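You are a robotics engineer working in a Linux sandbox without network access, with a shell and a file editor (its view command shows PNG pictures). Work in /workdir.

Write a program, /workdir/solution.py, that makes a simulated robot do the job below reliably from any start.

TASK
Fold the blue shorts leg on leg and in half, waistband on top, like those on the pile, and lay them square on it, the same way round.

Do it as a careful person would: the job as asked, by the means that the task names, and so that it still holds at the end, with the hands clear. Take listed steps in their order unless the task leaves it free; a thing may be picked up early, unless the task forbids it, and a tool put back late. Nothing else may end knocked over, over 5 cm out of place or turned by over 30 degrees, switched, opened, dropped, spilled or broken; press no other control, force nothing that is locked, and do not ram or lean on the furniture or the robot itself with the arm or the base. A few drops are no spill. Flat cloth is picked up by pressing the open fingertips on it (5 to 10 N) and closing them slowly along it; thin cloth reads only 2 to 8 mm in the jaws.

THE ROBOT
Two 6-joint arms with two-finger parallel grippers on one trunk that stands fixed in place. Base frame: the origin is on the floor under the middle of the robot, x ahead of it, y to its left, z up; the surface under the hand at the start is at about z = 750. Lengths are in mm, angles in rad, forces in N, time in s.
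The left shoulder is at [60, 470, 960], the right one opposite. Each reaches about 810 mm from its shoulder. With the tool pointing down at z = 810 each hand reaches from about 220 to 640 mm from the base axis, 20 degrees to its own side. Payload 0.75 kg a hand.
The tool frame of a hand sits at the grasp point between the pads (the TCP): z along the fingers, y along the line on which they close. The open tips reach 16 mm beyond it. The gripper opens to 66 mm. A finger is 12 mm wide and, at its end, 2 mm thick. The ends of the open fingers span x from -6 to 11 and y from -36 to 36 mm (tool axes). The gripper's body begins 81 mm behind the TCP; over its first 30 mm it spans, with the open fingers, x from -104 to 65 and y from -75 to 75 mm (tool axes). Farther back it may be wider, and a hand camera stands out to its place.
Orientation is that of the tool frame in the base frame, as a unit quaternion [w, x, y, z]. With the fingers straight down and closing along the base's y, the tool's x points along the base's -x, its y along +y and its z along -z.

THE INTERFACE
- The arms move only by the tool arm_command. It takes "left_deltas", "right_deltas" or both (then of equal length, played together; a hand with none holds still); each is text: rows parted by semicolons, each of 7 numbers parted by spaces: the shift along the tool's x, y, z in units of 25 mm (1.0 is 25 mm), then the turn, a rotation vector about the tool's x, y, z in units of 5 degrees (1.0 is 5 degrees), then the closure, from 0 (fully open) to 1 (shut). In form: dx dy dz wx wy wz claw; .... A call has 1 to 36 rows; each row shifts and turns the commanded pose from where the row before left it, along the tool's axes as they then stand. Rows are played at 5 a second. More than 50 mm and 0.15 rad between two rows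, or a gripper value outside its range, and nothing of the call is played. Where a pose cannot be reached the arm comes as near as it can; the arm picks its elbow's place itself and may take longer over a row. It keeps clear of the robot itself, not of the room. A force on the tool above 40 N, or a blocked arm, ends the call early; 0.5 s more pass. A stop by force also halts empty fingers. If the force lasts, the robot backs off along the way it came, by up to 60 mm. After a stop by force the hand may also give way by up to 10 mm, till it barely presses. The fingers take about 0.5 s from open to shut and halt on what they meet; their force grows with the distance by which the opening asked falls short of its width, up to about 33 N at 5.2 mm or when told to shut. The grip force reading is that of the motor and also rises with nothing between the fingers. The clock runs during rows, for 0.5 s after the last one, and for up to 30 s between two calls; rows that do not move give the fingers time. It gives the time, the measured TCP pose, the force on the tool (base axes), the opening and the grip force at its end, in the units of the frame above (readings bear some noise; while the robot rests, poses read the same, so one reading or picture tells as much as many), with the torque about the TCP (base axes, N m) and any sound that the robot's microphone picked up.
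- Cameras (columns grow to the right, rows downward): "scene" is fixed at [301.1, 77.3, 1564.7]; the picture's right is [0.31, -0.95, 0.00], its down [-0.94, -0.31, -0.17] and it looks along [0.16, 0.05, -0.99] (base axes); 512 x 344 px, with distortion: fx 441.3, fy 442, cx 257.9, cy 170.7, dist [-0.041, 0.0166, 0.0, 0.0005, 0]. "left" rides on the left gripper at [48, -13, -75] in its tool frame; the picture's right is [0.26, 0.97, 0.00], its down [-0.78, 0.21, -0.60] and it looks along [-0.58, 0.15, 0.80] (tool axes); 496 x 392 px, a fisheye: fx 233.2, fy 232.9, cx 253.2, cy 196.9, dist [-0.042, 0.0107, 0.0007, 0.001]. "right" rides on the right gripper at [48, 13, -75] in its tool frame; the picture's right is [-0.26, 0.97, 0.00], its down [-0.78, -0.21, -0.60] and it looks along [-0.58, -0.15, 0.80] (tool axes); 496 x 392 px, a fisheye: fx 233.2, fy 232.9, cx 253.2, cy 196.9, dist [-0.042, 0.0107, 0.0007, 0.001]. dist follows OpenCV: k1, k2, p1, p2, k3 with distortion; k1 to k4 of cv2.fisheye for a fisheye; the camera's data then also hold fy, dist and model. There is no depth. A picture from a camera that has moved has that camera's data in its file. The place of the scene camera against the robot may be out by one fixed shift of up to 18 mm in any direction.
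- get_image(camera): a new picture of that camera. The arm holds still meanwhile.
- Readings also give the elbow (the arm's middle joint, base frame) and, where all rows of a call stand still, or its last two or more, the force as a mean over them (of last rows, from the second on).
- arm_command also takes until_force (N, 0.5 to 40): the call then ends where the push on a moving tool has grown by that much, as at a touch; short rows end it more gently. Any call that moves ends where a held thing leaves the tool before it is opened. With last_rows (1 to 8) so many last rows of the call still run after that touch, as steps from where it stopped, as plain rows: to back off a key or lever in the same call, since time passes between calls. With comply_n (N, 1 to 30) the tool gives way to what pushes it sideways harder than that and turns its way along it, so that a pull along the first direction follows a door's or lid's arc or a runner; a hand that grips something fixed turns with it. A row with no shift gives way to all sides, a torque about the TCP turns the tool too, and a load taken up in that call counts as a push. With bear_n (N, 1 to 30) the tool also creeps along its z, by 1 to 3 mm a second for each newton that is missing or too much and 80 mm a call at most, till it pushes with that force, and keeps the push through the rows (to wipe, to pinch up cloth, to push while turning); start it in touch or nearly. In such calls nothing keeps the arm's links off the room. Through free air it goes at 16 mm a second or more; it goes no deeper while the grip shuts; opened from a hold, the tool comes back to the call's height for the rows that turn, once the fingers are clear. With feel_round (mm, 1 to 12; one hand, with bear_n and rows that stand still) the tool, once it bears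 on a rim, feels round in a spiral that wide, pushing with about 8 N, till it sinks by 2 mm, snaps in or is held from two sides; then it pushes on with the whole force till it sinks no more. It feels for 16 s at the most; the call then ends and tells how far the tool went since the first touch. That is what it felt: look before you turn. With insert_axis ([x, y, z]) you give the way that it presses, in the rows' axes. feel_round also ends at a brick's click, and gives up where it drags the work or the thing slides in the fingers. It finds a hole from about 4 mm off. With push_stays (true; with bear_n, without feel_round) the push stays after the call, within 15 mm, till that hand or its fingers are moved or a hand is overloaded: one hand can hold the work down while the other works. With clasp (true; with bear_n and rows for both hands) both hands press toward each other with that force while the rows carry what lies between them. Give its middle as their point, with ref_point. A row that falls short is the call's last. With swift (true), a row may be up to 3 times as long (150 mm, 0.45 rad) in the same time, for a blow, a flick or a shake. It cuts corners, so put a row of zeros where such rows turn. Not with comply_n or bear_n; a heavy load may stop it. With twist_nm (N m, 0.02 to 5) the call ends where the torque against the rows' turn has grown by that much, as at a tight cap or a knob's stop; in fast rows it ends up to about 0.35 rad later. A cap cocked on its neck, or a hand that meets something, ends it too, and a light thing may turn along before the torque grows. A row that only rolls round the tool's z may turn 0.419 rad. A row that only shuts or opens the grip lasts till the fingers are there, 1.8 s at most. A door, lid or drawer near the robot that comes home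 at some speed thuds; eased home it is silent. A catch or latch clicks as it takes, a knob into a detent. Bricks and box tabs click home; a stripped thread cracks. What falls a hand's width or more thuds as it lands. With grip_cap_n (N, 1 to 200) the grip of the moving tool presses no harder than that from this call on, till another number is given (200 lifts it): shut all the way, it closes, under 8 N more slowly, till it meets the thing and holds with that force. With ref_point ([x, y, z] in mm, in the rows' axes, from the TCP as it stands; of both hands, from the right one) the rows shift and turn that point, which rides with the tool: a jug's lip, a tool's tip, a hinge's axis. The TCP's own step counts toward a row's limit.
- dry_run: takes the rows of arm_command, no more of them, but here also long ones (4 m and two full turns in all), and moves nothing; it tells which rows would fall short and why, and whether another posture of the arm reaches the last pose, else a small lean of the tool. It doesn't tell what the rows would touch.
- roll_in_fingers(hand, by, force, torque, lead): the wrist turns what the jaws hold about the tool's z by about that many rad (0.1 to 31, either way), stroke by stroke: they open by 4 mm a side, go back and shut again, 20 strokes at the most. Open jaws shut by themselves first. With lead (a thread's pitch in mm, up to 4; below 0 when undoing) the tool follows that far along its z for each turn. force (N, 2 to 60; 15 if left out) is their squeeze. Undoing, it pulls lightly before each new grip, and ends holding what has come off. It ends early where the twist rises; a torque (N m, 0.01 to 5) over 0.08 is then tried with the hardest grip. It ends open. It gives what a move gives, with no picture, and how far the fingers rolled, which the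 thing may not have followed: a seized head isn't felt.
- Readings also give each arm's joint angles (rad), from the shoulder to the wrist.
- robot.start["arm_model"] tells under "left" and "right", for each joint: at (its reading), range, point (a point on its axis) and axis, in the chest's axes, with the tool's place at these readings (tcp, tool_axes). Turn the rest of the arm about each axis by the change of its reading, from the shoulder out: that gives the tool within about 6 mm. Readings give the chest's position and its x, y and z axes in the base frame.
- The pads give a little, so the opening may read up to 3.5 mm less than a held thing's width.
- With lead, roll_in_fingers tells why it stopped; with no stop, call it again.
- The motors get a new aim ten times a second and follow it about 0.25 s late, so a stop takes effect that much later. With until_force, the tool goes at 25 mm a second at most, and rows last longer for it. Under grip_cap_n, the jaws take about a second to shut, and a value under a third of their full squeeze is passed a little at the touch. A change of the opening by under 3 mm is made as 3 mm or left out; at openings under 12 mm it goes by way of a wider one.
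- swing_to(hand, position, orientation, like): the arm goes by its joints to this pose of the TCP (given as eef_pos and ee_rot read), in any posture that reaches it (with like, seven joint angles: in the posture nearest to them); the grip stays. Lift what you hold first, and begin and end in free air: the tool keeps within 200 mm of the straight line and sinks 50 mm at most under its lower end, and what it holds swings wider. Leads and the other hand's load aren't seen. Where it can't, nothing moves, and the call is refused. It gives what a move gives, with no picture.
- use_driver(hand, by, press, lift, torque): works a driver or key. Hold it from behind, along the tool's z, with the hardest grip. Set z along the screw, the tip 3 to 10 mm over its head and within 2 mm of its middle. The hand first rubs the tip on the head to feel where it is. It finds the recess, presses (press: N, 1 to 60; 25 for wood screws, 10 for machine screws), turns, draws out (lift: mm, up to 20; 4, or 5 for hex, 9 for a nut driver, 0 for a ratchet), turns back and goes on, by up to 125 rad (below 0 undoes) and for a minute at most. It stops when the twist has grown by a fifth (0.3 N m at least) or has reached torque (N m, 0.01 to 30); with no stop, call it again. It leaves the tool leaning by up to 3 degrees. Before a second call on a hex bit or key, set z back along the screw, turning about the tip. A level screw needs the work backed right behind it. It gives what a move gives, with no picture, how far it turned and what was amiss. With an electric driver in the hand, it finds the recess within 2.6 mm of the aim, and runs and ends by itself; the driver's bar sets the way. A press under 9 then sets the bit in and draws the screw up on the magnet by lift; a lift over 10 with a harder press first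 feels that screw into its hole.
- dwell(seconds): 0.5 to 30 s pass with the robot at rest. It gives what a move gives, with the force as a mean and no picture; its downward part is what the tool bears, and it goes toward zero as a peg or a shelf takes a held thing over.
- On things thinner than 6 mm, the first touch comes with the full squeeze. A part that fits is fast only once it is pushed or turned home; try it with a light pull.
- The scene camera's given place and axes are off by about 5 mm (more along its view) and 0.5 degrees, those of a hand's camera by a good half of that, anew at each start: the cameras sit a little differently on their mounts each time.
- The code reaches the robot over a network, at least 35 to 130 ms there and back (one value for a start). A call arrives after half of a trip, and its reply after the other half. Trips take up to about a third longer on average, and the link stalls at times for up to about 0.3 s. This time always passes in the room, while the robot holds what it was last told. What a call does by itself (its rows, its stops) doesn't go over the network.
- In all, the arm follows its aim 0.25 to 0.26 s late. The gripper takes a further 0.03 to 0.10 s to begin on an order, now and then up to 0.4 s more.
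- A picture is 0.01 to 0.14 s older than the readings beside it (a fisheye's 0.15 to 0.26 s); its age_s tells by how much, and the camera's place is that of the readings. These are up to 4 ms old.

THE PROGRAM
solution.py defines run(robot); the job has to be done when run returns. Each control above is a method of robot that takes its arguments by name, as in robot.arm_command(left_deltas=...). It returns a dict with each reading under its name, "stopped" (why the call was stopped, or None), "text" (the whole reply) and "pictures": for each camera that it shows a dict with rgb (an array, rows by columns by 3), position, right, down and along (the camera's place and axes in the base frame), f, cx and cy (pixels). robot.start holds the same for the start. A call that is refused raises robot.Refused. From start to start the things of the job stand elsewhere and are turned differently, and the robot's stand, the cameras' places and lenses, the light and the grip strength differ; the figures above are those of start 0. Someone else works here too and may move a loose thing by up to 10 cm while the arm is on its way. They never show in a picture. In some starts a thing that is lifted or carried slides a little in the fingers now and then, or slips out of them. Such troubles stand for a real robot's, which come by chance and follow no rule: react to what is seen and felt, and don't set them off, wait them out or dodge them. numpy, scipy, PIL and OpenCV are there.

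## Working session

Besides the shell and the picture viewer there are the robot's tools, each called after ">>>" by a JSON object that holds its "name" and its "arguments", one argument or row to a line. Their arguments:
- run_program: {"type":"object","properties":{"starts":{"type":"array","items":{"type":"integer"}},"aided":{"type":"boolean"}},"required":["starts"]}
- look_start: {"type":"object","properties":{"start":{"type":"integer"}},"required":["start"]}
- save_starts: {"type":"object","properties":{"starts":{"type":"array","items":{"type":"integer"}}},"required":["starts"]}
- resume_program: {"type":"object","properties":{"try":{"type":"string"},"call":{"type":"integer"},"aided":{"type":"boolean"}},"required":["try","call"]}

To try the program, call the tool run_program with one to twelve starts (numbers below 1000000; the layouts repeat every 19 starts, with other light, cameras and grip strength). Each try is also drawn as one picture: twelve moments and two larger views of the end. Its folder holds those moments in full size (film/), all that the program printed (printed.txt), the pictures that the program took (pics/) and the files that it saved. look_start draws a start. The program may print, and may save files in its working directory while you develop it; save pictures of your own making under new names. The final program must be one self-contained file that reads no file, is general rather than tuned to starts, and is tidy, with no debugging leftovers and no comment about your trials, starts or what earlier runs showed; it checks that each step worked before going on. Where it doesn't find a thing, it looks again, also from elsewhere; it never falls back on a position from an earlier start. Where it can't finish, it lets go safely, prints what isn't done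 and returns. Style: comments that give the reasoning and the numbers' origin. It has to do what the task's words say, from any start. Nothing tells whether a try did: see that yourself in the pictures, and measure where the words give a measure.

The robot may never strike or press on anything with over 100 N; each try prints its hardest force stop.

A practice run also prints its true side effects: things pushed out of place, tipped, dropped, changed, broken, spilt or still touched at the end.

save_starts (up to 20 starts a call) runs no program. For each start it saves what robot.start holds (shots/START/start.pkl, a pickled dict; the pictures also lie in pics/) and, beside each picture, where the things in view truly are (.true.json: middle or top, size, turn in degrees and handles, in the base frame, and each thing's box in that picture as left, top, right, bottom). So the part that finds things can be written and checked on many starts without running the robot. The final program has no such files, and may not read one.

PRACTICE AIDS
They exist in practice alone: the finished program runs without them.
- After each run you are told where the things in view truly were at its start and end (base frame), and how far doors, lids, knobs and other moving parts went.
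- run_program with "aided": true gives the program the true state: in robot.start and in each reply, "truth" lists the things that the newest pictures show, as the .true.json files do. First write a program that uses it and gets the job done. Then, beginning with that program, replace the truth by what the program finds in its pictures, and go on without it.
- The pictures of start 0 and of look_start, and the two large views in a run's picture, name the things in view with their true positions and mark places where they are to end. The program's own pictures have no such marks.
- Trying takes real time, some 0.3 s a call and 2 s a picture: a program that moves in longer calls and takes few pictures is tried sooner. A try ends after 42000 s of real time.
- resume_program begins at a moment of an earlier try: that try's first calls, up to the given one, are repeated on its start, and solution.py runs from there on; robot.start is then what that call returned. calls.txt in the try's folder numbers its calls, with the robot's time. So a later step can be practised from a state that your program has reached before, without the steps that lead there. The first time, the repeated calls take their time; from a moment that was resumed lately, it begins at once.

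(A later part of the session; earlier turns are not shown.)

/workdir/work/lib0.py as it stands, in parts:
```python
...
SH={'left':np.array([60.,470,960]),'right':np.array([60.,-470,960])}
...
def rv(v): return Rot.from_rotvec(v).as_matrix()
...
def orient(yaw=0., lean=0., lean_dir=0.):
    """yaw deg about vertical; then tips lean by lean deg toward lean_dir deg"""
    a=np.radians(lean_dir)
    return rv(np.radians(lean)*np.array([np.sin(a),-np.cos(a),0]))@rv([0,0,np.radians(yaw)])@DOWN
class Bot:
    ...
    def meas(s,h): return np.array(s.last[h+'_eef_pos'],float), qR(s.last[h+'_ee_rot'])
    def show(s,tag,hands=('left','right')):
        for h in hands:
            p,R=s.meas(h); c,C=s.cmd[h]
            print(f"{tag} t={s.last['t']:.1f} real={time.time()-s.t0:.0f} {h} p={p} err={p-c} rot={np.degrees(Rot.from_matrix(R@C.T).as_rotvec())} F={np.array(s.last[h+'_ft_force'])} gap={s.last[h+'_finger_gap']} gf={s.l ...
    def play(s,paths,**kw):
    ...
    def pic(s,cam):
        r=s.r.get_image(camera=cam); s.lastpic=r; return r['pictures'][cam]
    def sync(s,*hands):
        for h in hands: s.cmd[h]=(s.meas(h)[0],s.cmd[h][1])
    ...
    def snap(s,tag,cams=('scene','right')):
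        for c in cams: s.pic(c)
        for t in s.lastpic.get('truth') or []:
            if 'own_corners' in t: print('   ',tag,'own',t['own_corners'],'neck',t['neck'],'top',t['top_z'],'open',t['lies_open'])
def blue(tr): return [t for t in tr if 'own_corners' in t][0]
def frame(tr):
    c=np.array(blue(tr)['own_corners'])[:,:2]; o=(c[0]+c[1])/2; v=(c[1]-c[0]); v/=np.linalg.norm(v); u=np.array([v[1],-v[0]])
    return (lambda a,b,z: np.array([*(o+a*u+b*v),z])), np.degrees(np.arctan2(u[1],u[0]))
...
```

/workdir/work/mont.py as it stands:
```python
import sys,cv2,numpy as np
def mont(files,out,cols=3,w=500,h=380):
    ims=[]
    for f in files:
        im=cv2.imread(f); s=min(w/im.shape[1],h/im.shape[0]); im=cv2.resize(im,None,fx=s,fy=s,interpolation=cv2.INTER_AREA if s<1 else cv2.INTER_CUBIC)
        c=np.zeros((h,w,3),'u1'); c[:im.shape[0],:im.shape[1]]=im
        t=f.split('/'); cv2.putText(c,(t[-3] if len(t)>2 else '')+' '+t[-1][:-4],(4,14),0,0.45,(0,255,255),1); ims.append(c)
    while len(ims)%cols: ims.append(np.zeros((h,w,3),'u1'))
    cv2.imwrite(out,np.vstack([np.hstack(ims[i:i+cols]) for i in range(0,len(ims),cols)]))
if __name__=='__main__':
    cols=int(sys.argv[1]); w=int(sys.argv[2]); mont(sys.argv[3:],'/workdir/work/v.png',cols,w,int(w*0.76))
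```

View /workdir/work/v.png

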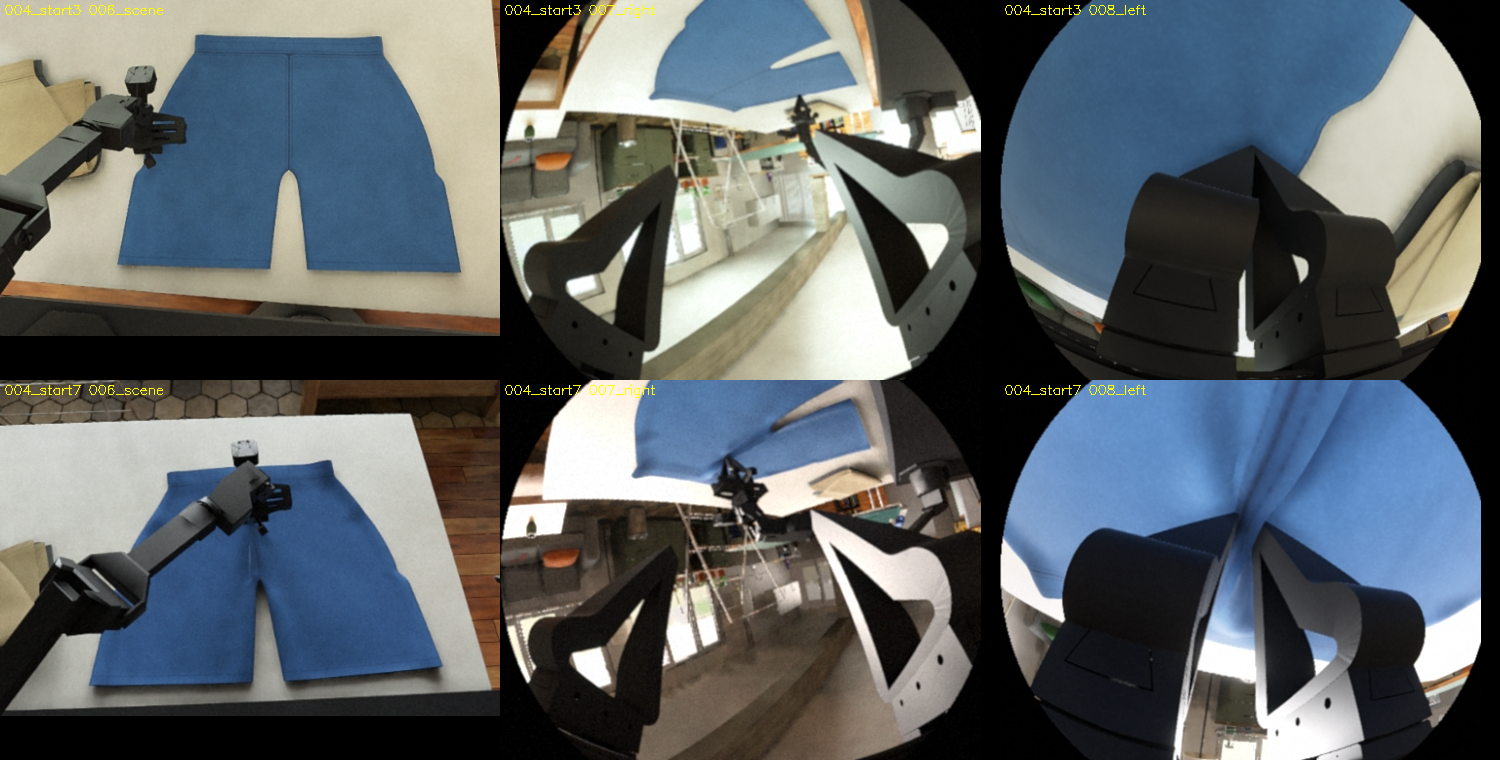

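```bash
cd /workdir; cat >> work/lib0.py <<'EOF'
def flow(b,step=45.,turn=0.14,**ways):
    kw=ways.pop('kw',{})
    cur={h:(*b.cmd[h],b.claw[h]) for h in ways}; paths={h:[] for h in ways}
    for i in range(len(next(iter(ways.values())))):
        seg={}; n=1
        for h,w in ways.items():
            p,R,c=cur[h]; g=w[i]; q=np.asarray(g[0],float); Q=R if g[1] is None else g[1]; c1=g[2] if len(g)>2 else c
            r=Rot.from_matrix(R.T@Q).as_rotvec(); seg[h]=(p,R,c,q,r,c1); cur[h]=(q,Q,c1)
            n=max(n,int(np.ceil(np.linalg.norm(q-p)/step)),int(np.ceil(np.linalg.norm(r)/turn)))
        for h,(p,R,c,q,r,c1) in seg.items():
            paths[h]+=[(p+(q-p)*k/n,R@rv(r*k/n),c+(c1-c)*k/n) for k in range(1,n+1)]
    return b.play(paths,**kw)
def uv(deg): return np.array([np.cos(np.radians(deg)),np.sin(np.radians(deg)),0.])
def Z(z): return np.array([0,0,float(z)])
def pinch_pose(h,tip,yaw,minlean=0,lim=592):
    """TCP pose for tips at tip, closing across yaw, leaning along yaw"""
    for a in list(range(minlean,61,2)):
        R=orient(yaw,a,yaw); p=np.asarray(tip,float)-16*R[:,2]+Z(6*np.sin(np.radians(a)))
        if np.linalg.norm(p-200*R[:,2]-SH[h])<lim: break
    print('  pinch pose',h,'tip',np.asarray(tip),'lean',a,'wrist dist',round(np.linalg.norm(p-200*R[:,2]-SH[h])))
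    return p,R
def air(h,tip,yaw,lim=580):
    tip=np.asarray(tip,float); d=tip-SH[h]; dd=np.degrees(np.arctan2(d[1],d[0]))
    for a in np.arange(0,70,1.):
        R=orient(yaw,a,dd)
        if np.linalg.norm(tip-216*R[:,2]-SH[h])<lim: break
    return tip-16*R[:,2],R
def touch(b,poses,force=6,claw=None):
    """go over, down to near, then bear"""
    cl={h:(b.claw[h] if claw is None else claw) for h in poses}
    flow(b,**{h:[(p+Z(50),R,cl[h]),(p+Z(16),R)] for h,(p,R) in poses.items()})
    flow(b,**{h:[(b.cmd[h][0]+(p+Z(12)-b.meas(h)[0]),R)] for h,(p,R) in poses.items()}); b.show('over',list(poses))
    for h in poses: b.pic(h)
    for h in poses:
        R=b.cmd[h][1]
        b.play({h:[(*b.cmd[h],b.claw[h])]*7},bear_n=force,insert_axis=list(R.T@[0,0,-1.])); b.show('bear',[h]); print('    torque',b.last[h+'_ft_torque'],'want',poses[h][0])
        b.cmd[h]=(b.meas(h)[0]-Z(6),R)
def close(b,h,n=8,force=6):
    p,R=b.cmd[h]; c=b.claw[h]
    b.play({h:[(p,R,c+(1-c)*k/n) for k in range(1,n+1)]+[(p,R,1)]},bear_n=force,insert_axis=list(R.T@[0,0,-1.])); b.show('shut',[h])
    b.cmd[h]=(b.meas(h)[0]-Z(6),R)
def truth(b):
    b.pic('scene'); return b.lastpic['truth']
def slide(b,pts,C,ang,shift=(0,0,0),n=8):
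    """press with shut tips at pts, turn by ang about C"""
    yaw={h:-ang/2 for h in pts}
    touch(b,{h:air(h,p,yaw[h]) for h,p in pts.items()},force=4,claw=1)
    off={h:b.cmd[h][0]-air(h,pts[h],yaw[h])[0] for h in pts}; ways={h:[] for h in pts}
    for k in range(1,n+1):
        for h,p in pts.items():
            q,R=air(h,C+rv([0,0,np.radians(ang*k/n)])@(p-C)+np.asarray(shift)*k/n,yaw[h]+ang*k/n); ways[h].append((q+off[h],R))
    flow(b,step=30,**ways); b.show('slid'); b.snap('slid',('scene',))
    flow(b,**{h:[(b.cmd[h][0]+Z(80),None)] for h in pts}); b.sync(*pts)
def park(b):
    flow(b,left=[([260,450,1030],orient(0,-15,0),0)],right=[([260,-400,1030],orient(0,-15,0),0)]); b.sync('left','right')
def centre_fold(b,tr,uH=110,uW=450,endH=(250,30),psi=30):
    G,yaw=frame(tr); neck=np.array(blue(tr)['neck']); 
    H=G(uH,0,753); W=np.array([*neck[:2],753])-(480-uW)*uv(yaw)
    touch(b,{'left':pinch_pose('left',W,yaw),'right':pinch_pose('right',H,yaw,minlean=10)})
    close(b,'left'); close(b,'right'); b.snap('pinched',('scene','right','left'))
    L=np.linalg.norm(W-H)
    Hf=np.array([*endH,765]); u=uv(psi); v=uv(psi+90); Wf=Hf+L*u
    def P(H,W): 
        d=W-H; a=np.degrees(np.arctan2(d[1],d[0])); m=(H+W)/2; d*=L/np.linalg.norm(d)/2
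        return air('left',m+d,a),air('right',m-d,a)
    def go(seq):
        s=[P(*x) for x in seq]; flow(b,left=[x[0] for x in s],right=[x[1] for x in s])
    Hs=Hf-300*v+Z(300); Ws=Wf-220*v+Z(320)
    go([(H+Z(50),W+Z(60))]); b.show('lift'); b.snap('lift1',('scene',))
    b.sync('left','right')
    go([(H+(Hs-H)*k/5+Z(50*(1-k/5)),W+(Ws-W)*k/5+Z(60*(1-k/5))) for k in range(1,6)]); b.show('top'); b.snap('top',('scene','right','left'))
    seq=[(Hs+(Hf-Hs)*k/8+Z(25*np.sin(np.pi*k/8)),Ws+(Wf-Ws)*k/8+Z(25*np.sin(np.pi*k/8))) for k in range(1,9)]
    go(seq[:4]); b.show('mid'); b.snap('mid',('scene',))
    go(seq[4:]+[(Hf+30*v,Wf+30*v)]); b.show('down'); b.snap('down',('scene',))
    flow(b,**{h:[(b.cmd[h][0],None,0.6),(b.cmd[h][0]+Z(90),None)] for h in SH}); park(b); b.snap('end',('scene','right','left'))
EOF
cat > work/e3.py <<'EOF'
def run(robot):
    b=Bot(robot); tr=robot.start['truth']; G,yaw=frame(tr); c=blue(tr)['centre'][:2]
    if c==[452,56]: centre_fold(b,tr,110,410)
    elif c==[436,56]: centre_fold(b,tr,85,420)
    elif c==[431,17]:
        slide(b,{'left':G(170,200,753),'right':G(170,-200,753)},G(200,0,753),30,(30,0,0)); park(b); b.snap('park',('scene','left','right'))
        centre_fold(b,truth(b),110,450)
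    elif c==[462,64]:
        slide(b,{'left':G(380,170,753),'right':G(80,-220,753)},G(150,-100,753),30,(20,-20,0)); park(b); b.snap('park',('scene','left','right'))
        centre_fold(b,truth(b),130,450)
    elif c==[432,2]:
        slide(b,{'left':G(110,150,753),'right':G(370,-150,753)},G(240,0,753),-80,(30,0,0),12); park(b); b.snap('park',('scene','left','right'))
    elif c==[449,-97]:
        slide(b,{'left':G(330,200,753),'right':G(110,-150,753)},G(220,0,753),75,(60,100,0),12); park(b); b.snap('park',('scene','left','right'))
EOF
cat work/lib0.py work/e3.py > solution.py
```

```text
(no output)
```

>>> {"name": "run_program", "arguments": {
  "starts": [7,9,8,2,15,14],
  "aided": true
}}

```text
start 7: the program ran to its end; ended at 27 s after 26 calls; force stops 0; side effects: none; picture: runs/005_start7/film.png
truly, at the start (base frame, mm): blue shorts middle [452.0, 56.0, 753.0], its own corners (two of the hem, then the upper outer ends) [[226.0, -270.0, 756.0], [203.0, 364.0, 756.0], [686.0, 263.0, 756.0], [700.0, -130.0, 760.0]], the middle of its top edge [694.0, 65.0, 753.0], 100% lying open
truly, at the end (base frame, mm): blue shorts middle [452.0, 56.0, 753.0], its own corners (two of the hem, then the upper outer ends) [[226.0, -270.0, 756.0], [203.0, 364.0, 756.0], [686.0, 263.0, 756.0], [700.0, -130.0, 760.0]], the middle of its top edge [694.0, 65.0, 753.0], 100% lying open; folded beige shorts middle [403.0, 601.0, 774.0], turned -67.0 degrees; folded grey shorts middle [392.0, 602.0, 758.0], turned -69.0 degrees
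torque [0.03, 0.11, 0.03] want [613.3  62.1 768.9]
bear t=7.4 real=16 right p=[324.9  55.4 784.2] err=[ 4.5  1.7 37.5] rot=[ 0.5 -0.2 -0.3] F=[1.1 1.3 2.9] gap=66.0 gf=0.1 stop=None
    torque [-0.08, 0.1, 0.05] want [321.7  50.9 769.8]
shut t=10.1 real=23 left p=[605.1  70.2 795.7] err=[-1.6  0.7 -5.6] rot=[0.1 2.4 0.3] F=[-11.2  12.    3.5] gap=0.0 gf=23.0 stop=None
shut t=12.5 real=28 right p=[323.7  54.3 774.3] err=[-1.2 -1.1 -3.9] rot=[ 0.4 -0.1 -0.2] F=[-2.1 -2.7  2.7] gap=0.0 gf=22.7 stop=None
    pinched own [[226.0, -270.0, 756.0], [203.0, 364.0, 756.0], [686.0, 263.0, 756.0], [700.0, -130.0, 760.0]] neck [694.0, 65.0, 753.0] top 767.0 open 1.0
lift t=14.3 real=36 left p=[613.4  66.8 814.3] err=[ -3.5  -0.8 -12.1] rot=[1.3 3.3 0.2] F=[-3.2  2.  -3.3] gap=0.0 gf=23.1 stop=None
lift t=14.3 real=36 right p=[319.5  45.8 804.4] err=[ -4.8  -4.7 -14.6] rot=[-1.5  0.3 -0.1] F=[-0.4 -1.3 -3.8] gap=0.0 gf=22.3 stop=None
    lift1 own [[226.0, -270.0, 756.0], [203.0, 364.0, 756.0], [686.0, 263.0, 756.0], [700.0, -130.0, 760.0]] neck [694.0, 65.0, 753.0] top 767.0 open 1.0
top t=17.0 real=42 left p=[ 619.7   -8.2 1089.1] err=[15.1 -3.3 -1.8] rot=[1.5 3.1 0. ] F=[12.4 -9.7  1.2] gap=0.0 gf=22.4 stop=None
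top t=17.0 real=42 right p=[ 407.4 -224.4 1086. ] err=[3.5 1.5 4.6] rot=[-0.1  1.1 -0.4] F=[ 0.   0.5 -3.5] gap=0.0 gf=22.8 stop=None
    top own [[226.0, -270.0, 756.0], [203.0, 364.0, 756.0], [686.0, 263.0, 756.0], [700.0, -130.0, 760.0]] neck [694.0, 65.0, 753.0] top 767.0 open 1.0
mid t=19.7 real=51 left p=[565.   83.1 985.2] err=[ 6.6 -4.7 20.6] rot=[-0.3  2.1  0.2] F=[-14.9  10.5  -3.6] gap=0.0 gf=22.7 stop=None
mid t=19.7 real=51 right p=[329.2 -94.6 976.1] err=[ 3.1  4.4 20.1] rot=[ 1.  -0.4  0.3] F=[0.9 0.8 3.2] gap=0.0 gf=22.9 stop=None
    mid own [[226.0, -270.0, 756.0], [203.0, 364.0, 756.0], [686.0, 263.0, 756.0], [700.0, -130.0, 760.0]] neck [694.0, 65.0, 753.0] top 767.0 open 1.0
down t=22.3 real=57 left p=[497.2 202.  794.2] err=[ 2.5 -3.9 13.2] rot=[0.3 2.6 0.2] F=[11.2 -6.9 -3.1] gap=0.0 gf=22.1 stop=None
down t=22.3 real=57 right p=[238.1  58.  797.4] err=[ 3.1  2.  16.4] rot=[-0.1 -0.   0.1] F=[ -4.6 -13.3   1. ] gap=0.0 gf=22.5 stop=None
    down own [[226.0, -270.0, 756.0], [203.0, 364.0, 756.0], [686.0, 263.0, 756.0], [700.0, -130.0, 760.0]] neck [694.0, 65.0, 753.0] top 767.0 open 1.0
    end own [[226.0, -270.0, 756.0], [203.0, 364.0, 756.0], [686.0, 263.0, 756.0], [700.0, -130.0, 760.0]] neck [694.0, 65.0, 753.0] top 767.0 open 1.0

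start 9: the program ran to its end; ended at 26 s after 26 calls; force stops 0; side effects: none; picture: runs/005_start9/film.png
truly, at the start (base frame, mm): blue shorts middle [436.0, 56.0, 753.0], its own corners (two of the hem, then the upper outer ends) [[217.0, -274.0, 756.0], [180.0, 359.0, 757.0], [666.0, 268.0, 757.0], [688.0, -125.0, 760.0]], the middle of its top edge [677.0, 70.0, 753.0], 100% lying open
truly, at the end (base frame, mm): blue shorts middle [432.0, 66.0, 752.0], its own corners (two of the hem, then the upper outer ends) [[195.0, -233.0, 753.0], [180.0, 359.0, 755.0], [666.0, 269.0, 755.0], [677.0, -121.0, 759.0]], the middle of its top edge [676.0, 72.0, 752.0], 100% lying open; folded beige shorts middle [402.0, 630.0, 774.0], turned -89.0 degrees; folded grey shorts middle [395.0, 616.0, 758.0], turned -92.0 degrees
13, 0.01] want [607.3  65.9 769.3]
bear t=7.5 real=33 right p=[282.6  48.6 766.5] err=[  4.7  -0.4 -10.8] rot=[ 0.2 -0.3  0. ] F=[ -3.9 -12.6  11.9] gap=66.0 gf=0.1 stop=None
    torque [-0.46, 0.19, 0.0] want [280.6  47.3 769.8]
shut t=8.8 real=49 left p=[607.8  64.  766.2] err=[-0.9  1.3  0.1] rot=[-0.3 -0.1 -0.3] F=[ 5.5 -5.9  1.6] gap=48.0 gf=0.0 stop=None
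shut t=12.2 real=95 right p=[283.2  51.5 763.4] err=[0.6 2.9 2.9] rot=[ 0.8 -0.7 -0.1] F=[1.2 3.3 7.4] gap=0.0 gf=25.4 stop=None
    pinched own [[195.0, -233.0, 753.0], [180.0, 359.0, 755.0], [666.0, 269.0, 755.0], [678.0, -124.0, 759.0]] neck [678.0, 71.0, 752.0] top 766.0 open 1.0
lift t=13.7 real=117 left p=[610.8  76.8 812.3] err=[  0.4   5.5 -14.4] rot=[0.8 0.9 0.3] F=[ 16.2 -11.2  -3.9] gap=0.0 gf=26.2 stop=None
lift t=13.7 real=117 right p=[275.   40.4 800. ] err=[ -8.4  -7.1 -19. ] rot=[-1.6  0.2  0.1] F=[-1.2 -0.6 -4.5] gap=0.0 gf=25.8 stop=None
    lift1 own [[195.0, -233.0, 753.0], [180.0, 359.0, 755.0], [666.0, 269.0, 755.0], [677.0, -121.0, 759.0]] neck [676.0, 72.0, 752.0] top 766.0 open 1.0
top t=16.6 real=123 left p=[ 639.3   11.1 1079.7] err=[  5.1  -1.4 -10.7] rot=[1.6 2.2 0.1] F=[ 1.2 -0.4 -4.7] gap=0.0 gf=26.3 stop=None
top t=16.6 real=123 right p=[ 405.5 -222.4 1088.5] err=[1.9 4.  7.2] rot=[-0.3  1.3 -0.6] F=[-1.8 -1.6 -4.6] gap=0.0 gf=25.8 stop=None
    top own [[195.0, -233.0, 753.0], [180.0, 359.0, 755.0], [666.0, 269.0, 755.0], [677.0, -121.0, 759.0]] neck [676.0, 72.0, 752.0] top 766.0 open 1.0
mid t=19.2 real=132 left p=[587.  101.8 978.5] err=[-0.5 -3.5 14.3] rot=[-0.2  0.7  0.1] F=[-15.8  10.2  -3.8] gap=0.0 gf=26.6 stop=None
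mid t=19.2 real=132 right p=[330.2 -94.8 976.6] err=[ 4.2  4.3 20.6] rot=[ 0.8 -0.5  0. ] F=[1.8 1.4 3.7] gap=0.0 gf=26.3 stop=None
    mid own [[195.0, -233.0, 753.0], [180.0, 359.0, 755.0], [666.0, 269.0, 755.0], [677.0, -121.0, 759.0]] neck [676.0, 72.0, 752.0] top 766.0 open 1.0
down t=21.7 real=137 left p=[523.7 218.9 787.2] err=[-0.8 -4.2  6.2] rot=[0.1 1.1 0.3] F=[12.4 -6.3 -3.9] gap=0.0 gf=26.0 stop=None
down t=21.7 real=137 right p=[238.5  58.1 797. ] err=[ 3.5  2.1 16. ] rot=[-0.2  0.2  0.3] F=[ -3.8 -14.1   1.1] gap=0.0 gf=25.5 stop=None
    down own [[195.0, -233.0, 753.0], [180.0, 359.0, 755.0], [666.0, 269.0, 755.0], [677.0, -121.0, 759.0]] neck [676.0, 72.0, 752.0] top 766.0 open 1.0
    end own [[195.0, -233.0, 753.0], [180.0, 359.0, 755.0], [666.0, 269.0, 755.0], [677.0, -121.0, 759.0]] neck [676.0, 72.0, 752.0] top 766.0 open 1.0

start 8: the program ran to its end; ended at 42 s after 40 calls; force stops 0; side effects: none; picture: runs/005_start8/film.png
truly, at the start (base frame, mm): blue shorts middle [431.0, 17.0, 753.0], its own corners (two of the hem, then the upper outer ends) [[192.0, -299.0, 756.0], [194.0, 335.0, 756.0], [673.0, 215.0, 756.0], [671.0, -179.0, 760.0]], the middle of its top edge [673.0, 16.0, 753.0], 100% lying open
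truly, at the end (base frame, mm): blue shorts middle [439.0, 9.0, 754.0], its own corners (two of the hem, then the upper outer ends) [[408.0, -359.0, 752.0], [116.0, 241.0, 728.0], [596.0, 266.0, 755.0], [705.0, -114.0, 759.0]], the middle of its top edge [653.0, 75.0, 753.0], 94% lying open; folded beige shorts middle [365.0, 584.0, 774.0], turned -82.0 degrees; folded grey shorts middle [361.0, 575.0, 758.0], turned -85.0 degrees
want [613.6  55.8 766.2]
bear t=20.7 real=139 right p=[352.4 -50.3 833. ] err=[-15.2 -81.1 110.2] rot=[ 0.1  1.9 -2.4] F=[2.2 0.5 4. ] gap=65.7 gf=0.1 stop=None
    torque [-0.04, 0.1, 0.05] want [358.4 -12.1 769.8]
shut t=22.7 real=143 left p=[591.9  87.6 809. ] err=[-1.5  1.1 -2. ] rot=[-1.5  6.1 -1.7] F=[ 3.1 -4.   1.4] gap=8.6 gf=0.2 stop=None
shut t=26.7 real=151 right p=[351.4 -51.2 821.3] err=[-1.  -0.9 -5.7] rot=[ 0.1  2.1 -2.7] F=[ 0.3 -0.9  3.1] gap=0.0 gf=21.0 stop=None
    pinched own [[408.0, -359.0, 752.0], [116.0, 241.0, 728.0], [596.0, 266.0, 755.0], [705.0, -114.0, 759.0]] neck [653.0, 75.0, 753.0] top 791.0 open 0.94
lift t=29.1 real=159 left p=[617.3  65.7 825.9] err=[-1.4 -1.4 -0.4] rot=[-0.9  6.1 -1.4] F=[-16.5  11.5   0.7] gap=0.0 gf=23.2 stop=None
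lift t=29.1 real=159 right p=[357.  -11.1 819.4] err=[-4.  -0.3  0.4] rot=[-0.6  1.9 -1.8] F=[ -8.2 -12.5   1.2] gap=0.0 gf=20.6 stop=None
    lift1 own [[408.0, -359.0, 752.0], [116.0, 241.0, 728.0], [596.0, 266.0, 755.0], [705.0, -114.0, 759.0]] neck [653.0, 75.0, 753.0] top 791.0 open 0.94
top t=31.9 real=165 left p=[ 612.7  -12.5 1079.5] err=[ 29.3   5.1 -12.1] rot=[-0.1  6.7 -1.8] F=[10.6 -7.9 -0.3] gap=0.0 gf=22.3 stop=None
top t=31.9 real=165 right p=[ 406.6 -223.9 1072.1] err=[ 2.4  1.5 -9.3] rot=[-0.8  3.4 -2.6] F=[-1.7  0.  -5.6] gap=0.0 gf=20.4 stop=None
    top own [[408.0, -359.0, 752.0], [116.0, 241.0, 728.0], [596.0, 266.0, 755.0], [705.0, -114.0, 759.0]] neck [653.0, 75.0, 753.0] top 791.0 open 0.94
mid t=34.6 real=173 left p=[550.2  77.9 975.1] err=[12.9  2.8 10.3] rot=[-1.5  6.2 -1.7] F=[-13.8   8.1  -3.7] gap=0.0 gf=23.2 stop=None
mid t=34.6 real=173 right p=[333.4 -96.8 965.2] err=[7.2 2.2 9.1] rot=[ 0.1  1.7 -2.3] F=[1.2 1.2 3.7] gap=0.0 gf=20.0 stop=None
    mid own [[408.0, -359.0, 752.0], [116.0, 241.0, 728.0], [596.0, 266.0, 755.0], [705.0, -114.0, 759.0]] neck [653.0, 75.0, 753.0] top 791.0 open 0.94
down t=37.2 real=180 left p=[473.5 194.8 787.5] err=[0.4 1.4 6.5] rot=[-1.   6.7 -1.7] F=[10.4 -8.  -4.5] gap=0.0 gf=23.1 stop=None
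down t=37.2 real=180 right p=[241.8  58.5 785.7] err=[6.8 2.5 4.7] rot=[-0.9  2.  -2.3] F=[ -5.1 -15.6   1. ] gap=0.0 gf=21.3 stop=None
    down own [[408.0, -359.0, 752.0], [116.0, 241.0, 728.0], [596.0, 266.0, 755.0], [705.0, -114.0, 759.0]] neck [653.0, 75.0, 753.0] top 791.0 open 0.94
    end own [[408.0, -359.0, 752.0], [116.0, 241.0, 728.0], [596.0, 266.0, 755.0], [705.0, -114.0, 759.0]] neck [653.0, 75.0, 753.0] top 791.0 open 0.94

start 2: the program ran to its end; ended at 55 s after 40 calls; force stops 0; side effects: none; picture: runs/005_start2/film.png
truly, at the start (base frame, mm): blue shorts middle [462.0, 64.0, 753.0], its own corners (two of the hem, then the upper outer ends) [[215.0, -246.0, 756.0], [233.0, 388.0, 756.0], [709.0, 256.0, 757.0], [698.0, -137.0, 760.0]], the middle of its top edge [704.0, 57.0, 753.0], 100% lying open; folded beige shorts middle [424.0, 645.0, 774.0], turned -88.0 degrees; folded grey shorts middle [417.0, 631.0, 758.0], turned -91.0 degrees
truly, at the end (base frame, mm): blue shorts middle [364.0, -19.0, 759.0], its own corners (two of the hem, then the upper outer ends) [[344.0, -299.0, 752.0], [272.0, -207.0, 751.0], [544.0, 109.0, 752.0], [572.0, 93.0, 758.0]], the middle of its top edge [438.0, 222.0, 787.0], 46% lying open; folded beige shorts middle [424.0, 645.0, 774.0], turned -88.0 degrees; folded grey shorts middle [417.0, 631.0, 758.0], turned -91.0 degrees
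.06] want [605.6 173.3 769.9]
bear t=20.6 real=190 right p=[396.9  60.7 773. ] err=[ 3.3  1.8 -2. ] rot=[ 1.  -0.4 -0.1] F=[-4.2 -9.5  7. ] gap=65.7 gf=0.1 stop=None
    torque [-0.03, 0.21, 0.13] want [393.3  56.  770. ]
shut t=28.0 real=273 left p=[611.7 170.9 770.2] err=[ 2.8 -2.6  5.6] rot=[-0.1 -1.4  0.2] F=[-0.2  0.8  9.2] gap=8.4 gf=5.6 stop=None
shut t=36.5 real=417 right p=[395.6  66.5 771.9] err=[-1.3  5.8  4.9] rot=[ 1.7 -1.2  0.2] F=[-5.2 -7.8  8.3] gap=7.1 gf=6.0 stop=None
    pinched own [[361.0, -307.0, 754.0], [190.0, 349.0, 754.0], [577.0, 330.0, 756.0], [725.0, 26.0, 762.0]] neck [637.0, 177.0, 780.0] top 787.0 open 0.91
lift t=38.4 real=463 left p=[593.8 172.9 808.6] err=[-11.7  -2.9 -20. ] rot=[ 1.1  1.3 -0.7] F=[12.8 -7.6 -4.2] gap=4.6 gf=31.6 stop=None
lift t=38.4 real=463 right p=[387.8  45.  795.8] err=[ -7.4  -8.9 -22.8] rot=[-0.7  0.5 -0.1] F=[ 2.5  6.4 -3.6] gap=6.9 gf=4.5 stop=None
    lift1 own [[366.0, -307.0, 753.0], [192.0, 328.0, 755.0], [559.0, 316.0, 756.0], [715.0, 42.0, 762.0]] neck [616.0, 185.0, 815.0] top 815.0 open 0.87
top t=41.1 real=514 left p=[ 561.1  -38.1 1080.4] err=[  5.8  -3.5 -11.8] rot=[2.5 1.2 0.1] F=[ 12.7 -12.4   0.9] gap=4.6 gf=32.0 stop=None
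top t=41.1 real=514 right p=[ 409.5 -224.3 1084.2] err=[5.  0.4 2.7] rot=[ 0.4  0.7 -0.4] F=[9.4 6.3 1.5] gap=4.0 gf=33.1 stop=None
    top own [[367.0, -307.0, 751.0], [297.0, -217.0, 751.0], [583.0, -12.0, 914.0], [618.0, -23.0, 913.0]] neck [574.0, -21.0, 1081.0] top 1086.0 open 0.15
mid t=43.5 real=561 left p=[512.5  56.1 982.8] err=[ 3.1 -2.1 17.7] rot=[-0.1 -0.5 -0.1] F=[-0.6 -0.2  1.4] gap=4.6 gf=31.2 stop=None
mid t=43.5 real=561 right p=[332.2 -98.8 973.7] err=[ 5.9 -0.  17.6] rot=[ 0.8 -0.2  0.2] F=[0.  0.5 2.8] gap=4.0 gf=33.0 stop=None
    mid own [[368.0, -305.0, 752.0], [278.0, -208.0, 751.0], [528.0, 90.0, 803.0], [570.0, 71.0, 797.0]] neck [530.0, 72.0, 987.0] top 987.0 open 0.22
down t=45.9 real=625 left p=[449.3 175.1 787.6] err=[ 4.7 -1.9  6.6] rot=[0.9 0.3 0.3] F=[ 7.3 -6.2 -2.6] gap=4.6 gf=31.5 stop=None
down t=45.9 real=625 right p=[243.6  52.8 793.1] err=[ 8.6 -3.2 12.1] rot=[ 0.1 -0.3  0. ] F=[ -4.2 -14.3   2.4] gap=4.0 gf=33.0 stop=None
    down own [[344.0, -299.0, 752.0], [272.0, -207.0, 751.0], [543.0, 110.0, 752.0], [571.0, 94.0, 758.0]] neck [471.0, 188.0, 791.0] top 793.0 open 0.43
    end own [[344.0, -299.0, 752.0], [272.0, -207.0, 751.0], [544.0, 109.0, 752.0], [572.0, 93.0, 758.0]] neck [438.0, 222.0, 787.0] top 790.0 open 0.46

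start 15: the program ran to its end; ended at 16 s after 13 calls; force stops 0; side effects: none; picture: runs/005_start15/film.png
truly, at the start (base frame, mm): blue shorts middle [432.0, 2.0, 753.0], its own corners (two of the hem, then the upper outer ends) [[207.0, -324.0, 756.0], [182.0, 310.0, 756.0], [666.0, 209.0, 757.0], [680.0, -184.0, 760.0]], the middle of its top edge [674.0, 11.0, 753.0], 100% lying open
truly, at the end (base frame, mm): blue shorts middle [455.0, -2.0, 753.0], its own corners (two of the hem, then the upper outer ends) [[123.0, -16.0, 683.0], [671.0, 341.0, 752.0], [718.0, -133.0, 755.0], [351.0, -274.0, 759.0]], the middle of its top edge [532.0, -204.0, 752.0], 92% lying open; folded beige shorts middle [426.0, 557.0, 774.0], turned -69.0 degrees; folded grey shorts middle [417.0, 557.0, 758.0], turned -72.0 degrees
over t=3.1 real=5 left p=[297.9 145.7 781.6] err=[ 4.6 -4.   3.3] rot=[-0.5 -0.6  0.2] F=[ 1.4 -0.9  3. ] gap=0.0 gf=20.4 stop=None
over t=3.1 real=5 right p=[ 568.2 -140.3  783.4] err=[-0.1  6.4  7.8] rot=[ 0.7 -0.2 -0.2] F=[2.6 1.6 3.5] gap=0.0 gf=22.9 stop=None
bear t=5.5 real=20 left p=[297.6 145.8 768.3] err=[  4.3  -3.9 -10. ] rot=[-0.4 -0.5  0.2] F=[ 0.9 -1.2  4.4] gap=0.0 gf=20.7 stop=None
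    torque [0.08, 0.1, -0.11] want [298.5 147.2 769. ]
bear t=7.6 real=46 right p=[ 569.2 -139.8  770.7] err=[ 0.9  6.9 -4.9] rot=[ 0.7 -0.6 -0.2] F=[-0.3  0.3  7.5] gap=0.0 gf=22.7 stop=None
    torque [-0.16, 0.13, -0.1] want [ 568.2 -143.5  768.8]
slid t=11.0 real=109 left p=[573.9 157.9 768. ] err=[-6.6 -3.2  5.9] rot=[-0.2  0.5 -0.1] F=[-12.    5.7   6.7] gap=0.0 gf=20.6 stop=None
slid t=11.0 real=109 right p=[ 362.8 -159.   770.1] err=[16.5 -6.3  5.2] rot=[ 1.3 -1.9 -0.6] F=[8.4 2.  9.5] gap=0.0 gf=22.9 stop=None
    slid own [[121.0, -18.0, 684.0], [659.0, 328.0, 752.0], [722.0, -128.0, 755.0], [357.0, -272.0, 760.0]] neck [537.0, -201.0, 752.0] top 789.0 open 0.87
    park own [[123.0, -16.0, 683.0], [671.0, 341.0, 752.0], [718.0, -133.0, 755.0], [351.0, -274.0, 759.0]] neck [532.0, -204.0, 752.0] top 786.0 open 0.92

start 14: the program ran to its end; ended at 15 s after 13 calls; force stops 0; side effects: none; picture: runs/005_start14/film.png
truly, at the start (base frame, mm): blue shorts middle [449.0, -97.0, 753.0], its own corners (two of the hem, then the upper outer ends) [[230.0, -428.0, 756.0], [193.0, 205.0, 756.0], [678.0, 115.0, 757.0], [701.0, -277.0, 760.0]], the middle of its top edge [690.0, -83.0, 753.0], 100% lying open
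truly, at the end (base frame, mm): blue shorts middle [482.0, -3.0, 754.0], its own corners (two of the hem, then the upper outer ends) [[628.0, -327.0, 752.0], [117.0, -55.0, 706.0], [397.0, 287.0, 755.0], [754.0, 119.0, 759.0]], the middle of its top edge [578.0, 202.0, 752.0], 91% lying open; folded beige shorts middle [396.0, 483.0, 774.0], turned -101.0 degrees; folded grey shorts middle [391.0, 480.0, 758.0], turned -103.0 degrees; iron heat dial middle [315.0, 791.0, 939.0], turned to 0.0 degrees (shut 0.0, open 270.0); iron middle [300.0, 791.0, 936.0], turned 0.0 degrees
truly, parts that move: iron heat dial turns from 0 (shut) to 270 (open) degrees: 0 at the start, 0 to 0 on the way, 0 at the end
over t=3.0 real=6 left p=[526.4 107.8 777. ] err=[-3.6 -0.9  2.1] rot=[-0.3  0.6  0.1] F=[-12.7   9.5   1.8] gap=0.0 gf=18.6 stop=None
over t=3.0 real=6 right p=[ 329.1 -254.3  780.3] err=[7.2 2.8 4. ] rot=[ 0.7 -0.7  0.3] F=[0.8 1.  2.7] gap=0.0 gf=18.8 stop=None
bear t=5.1 real=26 left p=[529.3 105.5 767.2] err=[-0.7 -3.2 -7.7] rot=[-0.9 -0.   0.1] F=[-8.5  6.4  7.9] gap=0.0 gf=18.9 stop=None
    torque [0.14, 0.16, 0.1] want [528.4 108.1 769. ]
bear t=7.1 real=54 right p=[ 328.5 -254.5  769. ] err=[ 6.6  2.6 -7.3] rot=[ 0.7 -0.7  0.2] F=[1.9 0.2 2.5] gap=0.0 gf=19.2 stop=None
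    torque [-0.09, 0.02, 0.13] want [ 330.1 -254.8  769. ]
slid t=10.5 real=105 left p=[332.4 149.2 767.1] err=[14.   2.3  5.9] rot=[-1.5 -1.5  0.7] F=[5.6 0.3 9. ] gap=0.0 gf=18.6 stop=None
slid t=10.5 real=105 right p=[ 606.2 -141.3  768. ] err=[-3.6 -2.2  5.9] rot=[ 0.   0.6 -0.6] F=[-14.7  -8.5   5.7] gap=0.0 gf=19.4 stop=None
    slid own [[631.0, -319.0, 752.0], [116.0, -54.0, 707.0], [399.0, 287.0, 755.0], [756.0, 116.0, 759.0]] neck [579.0, 201.0, 753.0] top 793.0 open 0.9
    park own [[628.0, -327.0, 752.0], [117.0, -55.0, 706.0], [397.0, 287.0, 755.0], [754.0, 119.0, 759.0]] neck [578.0, 202.0, 752.0] top 792.0 open 0.91
```

```bash
cd /workdir; for s in 7 9 8 2; do echo == $s; grep -vE "^    (lift1|top|mid|down|end|pinched)" runs/005_start$s/printed.txt | head -22 | cut -c1-200; done; python3 work/mont.py 4 440 runs/005_start15/pics/*scene.png runs/005_start8/pics/01[0-9]_scene.png runs/005_start14/pics/*scene.png runs/005_start2/pics/0[1-9]*_scene.png
```

```text
== 7
  pinch pose left tip [624.   62.5 753. ] lean 42 wrist dist 590
  pinch pose right tip [324.4  51.  753. ] lean 10 wrist dist 567
over t=3.5 real=5 left p=[605.6  70.8 816.7] err=[-17.9  20.   78.2] rot=[0.2 2.2 0.2] F=[-12.3  13.4   3.2] gap=66.0 gf=0.0 stop=None
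over t=3.5 real=5 right p=[323.9  51.2 801.8] err=[ 3.5 -2.5 55.1] rot=[-0.3  0.4 -0.3] F=[ -4.  -11.9   2.3] gap=66.0 gf=0.1 stop=None
bear t=5.4 real=11 left p=[606.7  69.5 807.3] err=[-16.8  18.7  68.8] rot=[-0.2  1.8  0.2] F=[-4.5  5.1  2.8] gap=66.0 gf=0.0 stop=None
    torque [0.03, 0.11, 0.03] want [613.3  62.1 768.9]
bear t=7.4 real=16 right p=[324.9  55.4 784.2] err=[ 4.5  1.7 37.5] rot=[ 0.5 -0.2 -0.3] F=[1.1 1.3 2.9] gap=66.0 gf=0.1 stop=None
    torque [-0.08, 0.1, 0.05] want [321.7  50.9 769.8]
shut t=10.1 real=23 left p=[605.1  70.2 795.7] err=[-1.6  0.7 -5.6] rot=[0.1 2.4 0.3] F=[-11.2  12.    3.5] gap=0.0 gf=23.0 stop=None
shut t=12.5 real=28 right p=[323.7  54.3 774.3] err=[-1.2 -1.1 -3.9] rot=[ 0.4 -0.1 -0.2] F=[-2.1 -2.7  2.7] gap=0.0 gf=22.7 stop=None
lift t=14.3 real=36 left p=[613.4  66.8 814.3] err=[ -3.5  -0.8 -12.1] rot=[1.3 3.3 0.2] F=[-3.2  2.  -3.3] gap=0.0 gf=23.1 stop=None
lift t=14.3 real=36 right p=[319.5  45.8 804.4] err=[ -4.8  -4.7 -14.6] rot=[-1.5  0.3 -0.1] F=[-0.4 -1.3 -3.8] gap=0.0 gf=22.3 stop=None
top t=17.0 real=42 left p=[ 619.7   -8.2 1089.1] err=[15.1 -3.3 -1.8] rot=[1.5 3.1 0. ] F=[12.4 -9.7  1.2] gap=0.0 gf=22.4 stop=None
top t=17.0 real=42 right p=[ 407.4 -224.4 1086. ] err=[3.5 1.5 4.6] rot=[-0.1  1.1 -0.4] F=[ 0.   0.5 -3.5] gap=0.0 gf=22.8 stop=None
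mid t=19.7 real=51 left p=[565.   83.1 985.2] err=[ 6.6 -4.7 20.6] rot=[-0.3  2.1  0.2] F=[-14.9  10.5  -3.6] gap=0.0 gf=22.7 stop=None
mid t=19.7 real=51 right p=[329.2 -94.6 976.1] err=[ 3.1  4.4 20.1] rot=[ 1.  -0.4  0.3] F=[0.9 0.8 3.2] gap=0.0 gf=22.9 stop=None
down t=22.3 real=57 left p=[497.2 202.  794.2] err=[ 2.5 -3.9 13.2] rot=[0.3 2.6 0.2] F=[11.2 -6.9 -3.1] gap=0.0 gf=22.1 stop=None
down t=22.3 real=57 right p=[238.1  58.  797.4] err=[ 3.1  2.  16.4] rot=[-0.1 -0.   0.1] F=[ -4.6 -13.3   1. ] gap=0.0 gf=22.5 stop=None
== 9
  pinch pose left tip [617.1  66.5 753. ] lean 38 wrist dist 592
  pinch pose right tip [283.4  47.5 753. ] lean 10 wrist dist 548
over t=3.5 real=6 left p=[607.1  63.3 782.4] err=[-3.4 -3.9 -1.8] rot=[-0.1  0.7  0. ] F=[-13.6  14.    3.8] gap=66.0 gf=0.2 stop=None
over t=3.5 real=6 right p=[281.   46.4 779.4] err=[ 3.1 -2.6  2.1] rot=[-0.2  0.1 -0.1] F=[ -3.1 -10.9   2.1] gap=66.0 gf=0.1 stop=None
bear t=5.5 real=17 left p=[608.7  62.7 772.1] err=[ -1.8  -4.5 -12.1] rot=[-0.3  0.2 -0.4] F=[-2.7  1.5  4.2] gap=66.0 gf=0.0 stop=None
    torque [0.12, 0.13, 0.01] want [607.3  65.9 769.3]
bear t=7.5 real=33 right p=[282.6  48.6 766.5] err=[  4.7  -0.4 -10.8] rot=[ 0.2 -0.3  0. ] F=[ -3.9 -12.6  11.9] gap=66.0 gf=0.1 stop=None
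    torque [-0.46, 0.19, 0.0] want [280.6  47.3 769.8]
shut t=8.8 real=49 left p=[607.8  64.  766.2] err=[-0.9  1.3  0.1] rot=[-0.3 -0.1 -0.3] F=[ 5.5 -5.9  1.6] gap=48.0 gf=0.0 stop=None
shut t=12.2 real=95 right p=[283.2  51.5 763.4] err=[0.6 2.9 2.9] rot=[ 0.8 -0.7 -0.1] F=[1.2 3.3 7.4] gap=0.0 gf=25.4 stop=None
lift t=13.7 real=117 left p=[610.8  76.8 812.3] err=[  0.4   5.5 -14.4] rot=[0.8 0.9 0.3] F=[ 16.2 -11.2  -3.9] gap=0.0 gf=26.2 stop=None
lift t=13.7 real=117 right p=[275.   40.4 800. ] err=[ -8.4  -7.1 -19. ] rot=[-1.6  0.2  0.1] F=[-1.2 -0.6 -4.5] gap=0.0 gf=25.8 stop=None
top t=16.6 real=123 left p=[ 639.3   11.1 1079.7] err=[  5.1  -1.4 -10.7] rot=[1.6 2.2 0.1] F=[ 1.2 -0.4 -4.7] gap=0.0 gf=26.3 stop=None
top t=16.6 real=123 right p=[ 405.5 -222.4 1088.5] err=[1.9 4.  7.2] rot=[-0.3  1.3 -0.6] F=[-1.8 -1.6 -4.6] gap=0.0 gf=25.8 stop=None
mid t=19.2 real=132 left p=[587.  101.8 978.5] err=[-0.5 -3.5 14.3] rot=[-0.2  0.7  0.1] F=[-15.8  10.2  -3.8] gap=0.0 gf=26.6 stop=None
mid t=19.2 real=132 right p=[330.2 -94.8 976.6] err=[ 4.2  4.3 20.6] rot=[ 0.8 -0.5  0. ] F=[1.8 1.4 3.7] gap=0.0 gf=26.3 stop=None
down t=21.7 real=137 left p=[523.7 218.9 787.2] err=[-0.8 -4.2  6.2] rot=[0.1 1.1 0.3] F=[12.4 -6.3 -3.9] gap=0.0 gf=26.0 stop=None
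down t=21.7 real=137 right p=[238.5  58.1 797. ] err=[ 3.5  2.1 16. ] rot=[-0.2  0.2  0.3] F=[ -3.8 -14.1   1.1] gap=0.0 gf=25.5 stop=None
== 8
over t=2.8 real=5 left p=[364.7 217.5 780.8] err=[ 5.7 -1.4  6.2] rot=[-0.4 -0.6  0.3] F=[0.9 0.2 4.3] gap=0.0 gf=23.2 stop=None
over t=2.8 real=5 right p=[ 363.3 -181.3  781. ] err=[1.4 6.9 8.1] rot=[ 0.9 -0.8 -0.1] F=[1.3 1.7 2.9] gap=0.0 gf=22.6 stop=None
bear t=5.1 real=23 left p=[364.8 217.5 768.9] err=[ 5.8 -1.4 -5.7] rot=[-0.3 -0.5  0.3] F=[0.3 0.7 5.9] gap=0.0 gf=22.4 stop=None
    torque [0.12, 0.11, 0.03] want [363.6 217.5 769. ]
bear t=7.1 real=49 right p=[ 363.1 -182.2  767.2] err=[ 1.2  6.  -5.7] rot=[ 0.9 -0.8 -0.1] F=[-0.9  0.   5.6] gap=0.0 gf=23.2 stop=None
    torque [-0.1, 0.05, -0.05] want [ 362.4 -182.5  769. ]
slid t=9.3 real=88 left p=[303.6 179.  768.1] err=[4.9 3.  5.2] rot=[-0.4 -1.   0.2] F=[2.5 2.3 6. ] gap=0.0 gf=22.6 stop=None
slid t=9.3 real=88 right p=[ 491.2 -168.3  767.1] err=[-6.   2.4  5.9] rot=[ 0.8 -0.2  0.1] F=[-11.7  -6.4   8.9] gap=0.0 gf=21.8 stop=None
    slid own [[407.0, -356.0, 754.0], [117.0, 245.0, 734.0], [597.0, 265.0, 755.0], [704.0, -115.0, 759.0]] neck [653.0, 74.0, 753.0] top 794.0 open 0.93
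    park own [[408.0, -359.0, 752.0], [116.0, 241.0, 728.0], [596.0, 266.0, 755.0], [705.0, -114.0, 759.0]] neck [653.0, 75.0, 753.0] top 791.0 open 0.94
  pinch pose left tip [626.   61.9 753. ] lean 60 wrist dist 638
  pinch pose right tip [360.9 -10.9 753. ] lean 10 wrist dist 517
over t=17.1 real=129 left p=[594.2  87.8 824.3] err=[-44.3  71.1 102.1] rot=[-1.2  5.9 -1.3] F=[-14.1  16.1   3.3] gap=65.8 gf=0.0 stop=None
over t=17.1 real=129 right p=[349.7 -54.3 845. ] err=[-17.9 -85.1 122.2] rot=[-0.5  2.4 -2.3] F=[-5.2 -8.9  1.5] gap=65.7 gf=0.1 stop=None
bear t=18.9 real=135 left p=[593.4  86.5 817. ] err=[-45.1  69.8  94.8] rot=[-1.7  6.  -1.7] F=[ 1.6 -1.6  2.2] gap=65.8 gf=0.1 stop=None
    torque [0.13, 0.18, 0.02] want [613.6  55.8 766.2]
bear t=20.7 real=139 right p=[352.4 -50.3 833. ] err=[-15.2 -81.1 110.2] rot=[ 0.1  1.9 -2.4] F=[2.2 0.5 4. ] gap=65.7 gf=0.1 stop=None
    torque [-0.04, 0.1, 0.05] want [358.4 -12.1 769.8]
shut t=22.7 real=143 left p=[591.9  87.6 809. ] err=[-1.5  1.1 -2. ] rot=[-1.5  6.1 -1.7] F=[ 3.1 -4.   1.4] gap=8.6 gf=0.2 stop=None
shut t=26.7 real=151 right p=[351.4 -51.2 821.3] err=[-1.  -0.9 -5.7] rot=[ 0.1  2.1 -2.7] F=[ 0.3 -0.9  3.1] gap=0.0 gf=21.0 stop=None
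lift t=29.1 real=159 left p=[617.3  65.7 825.9] err=[-1.4 -1.4 -0.4] rot=[-0.9  6.1 -1.4] F=[-16.5  11.5   0.7] gap=0.0 gf=23.2 stop=None
lift t=29.1 real=159 right p=[357.  -11.1 819.4] err=[-4.  -0.3  0.4] rot=[-0.6  1.9 -1.8] F=[ -8.2 -12.5   1.2] gap=0.0 gf=20.6 stop=None
== 2
over t=3.0 real=5 left p=[610.4 231.3 784.1] err=[4.7 3.7 3.7] rot=[0.2 0.  0.4] F=[-3.3  1.8  2.4] gap=0.0 gf=25.8 stop=None
over t=3.0 real=5 right p=[ 297.8 -148.8  781.9] err=[1.1 7.5 8.6] rot=[ 1.  -0.6  0.3] F=[0.4 1.2 2.3] gap=0.0 gf=25.6 stop=None
bear t=5.0 real=23 left p=[611.5 230.6 769.1] err=[  5.8   3.  -11.3] rot=[ 0.1 -0.3  0.3] F=[-12.4   5.7   8.7] gap=0.0 gf=26.0 stop=None
    torque [0.02, 0.25, -0.01] want [607.1 230.8 768.9]
bear t=7.0 real=50 right p=[ 298.3 -148.9  770.1] err=[ 1.6  7.4 -3.2] rot=[ 1.1 -0.6  0.2] F=[-1.9 -1.3  7.9] gap=0.0 gf=25.4 stop=None
    torque [-0.12, 0.16, -0.02] want [ 297.7 -151.2  769. ]
slid t=9.2 real=85 left p=[479.9 290.  768.6] err=[10.4 -3.4  5.4] rot=[-0.8 -1.8  0.2] F=[ 9.4 -2.5  7.4] gap=0.0 gf=25.6 stop=None
slid t=9.2 real=85 right p=[ 381.8 -188.7  769.7] err=[-5.3  1.1  5.6] rot=[ 1.2 -0.3  0.1] F=[-7.1 -2.6  7.7] gap=0.0 gf=25.3 stop=None
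    slid own [[348.0, -312.0, 753.0], [194.0, 370.0, 755.0], [552.0, 357.0, 755.0], [728.0, 3.0, 759.0]] neck [641.0, 179.0, 753.0] top 787.0 open 0.94
    park own [[351.0, -314.0, 752.0], [190.0, 368.0, 754.0], [548.0, 359.0, 755.0], [727.0, 7.0, 759.0]] neck [638.0, 181.0, 753.0] top 788.0 open 0.95
  pinch pose left tip [608.8 174.1 753. ] lean 12 wrist dist 591
  pinch pose right tip [397.   56.9 753. ] lean 14 wrist dist 589
over t=16.6 real=133 left p=[606.9 174.6 781.3] err=[-0.1  7.3  0.9] rot=[0.6 0.3 0.4] F=[-15.6  10.3   1.7] gap=65.9 gf=0.0 stop=None
over t=16.6 real=133 right p=[394.8  57.  782.1] err=[ 1.2 -1.9  7.1] rot=[ 0.2  0.3 -0.1] F=[ -9.3 -18.2   2.3] gap=65.9 gf=0.0 stop=None
bear t=18.7 real=163 left p=[608.9 173.5 770.6] err=[ 1.9  6.2 -9.8] rot=[ 0.5 -0.4  0.4] F=[-13.4   8.5   8.6] gap=65.9 gf=0.1 stop=None
    torque [0.15, 0.26, -0.06] want [605.6 173.3 769.9]
bear t=20.6 real=190 right p=[396.9  60.7 773. ] err=[ 3.3  1.8 -2. ] rot=[ 1.  -0.4 -0.1] F=[-4.2 -9.5  7. ] gap=65.7 gf=0.1 stop=None
    torque [-0.03, 0.21, 0.13] want [393.3  56.  770. ]
shut t=28.0 real=273 left p=[611.7 170.9 770.2] err=[ 2.8 -2.6  5.6] rot=[-0.1 -1.4  0.2] F=[-0.2  0.8  9.2] gap=8.4 gf=5.6 stop=None
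shut t=36.5 real=417 right p=[395.6  66.5 771.9] err=[-1.3  5.8  4.9] rot=[ 1.7 -1.2  0.2] F=[-5.2 -7.8  8.3] gap=7.1 gf=6.0 stop=None
lift t=38.4 real=463 left p=[593.8 172.9 808.6] err=[-11.7  -2.9 -20. ] rot=[ 1.1  1.3 -0.7] F=[12.8 -7.6 -4.2] gap=4.6 gf=31.6 stop=None
lift t=38.4 real=463 right p=[387.8  45.  795.8] err=[ -7.4  -8.9 -22.8] rot=[-0.7  0.5 -0.1] F=[ 2.5  6.4 -3.6] gap=6.9 gf=4.5 stop=None
```

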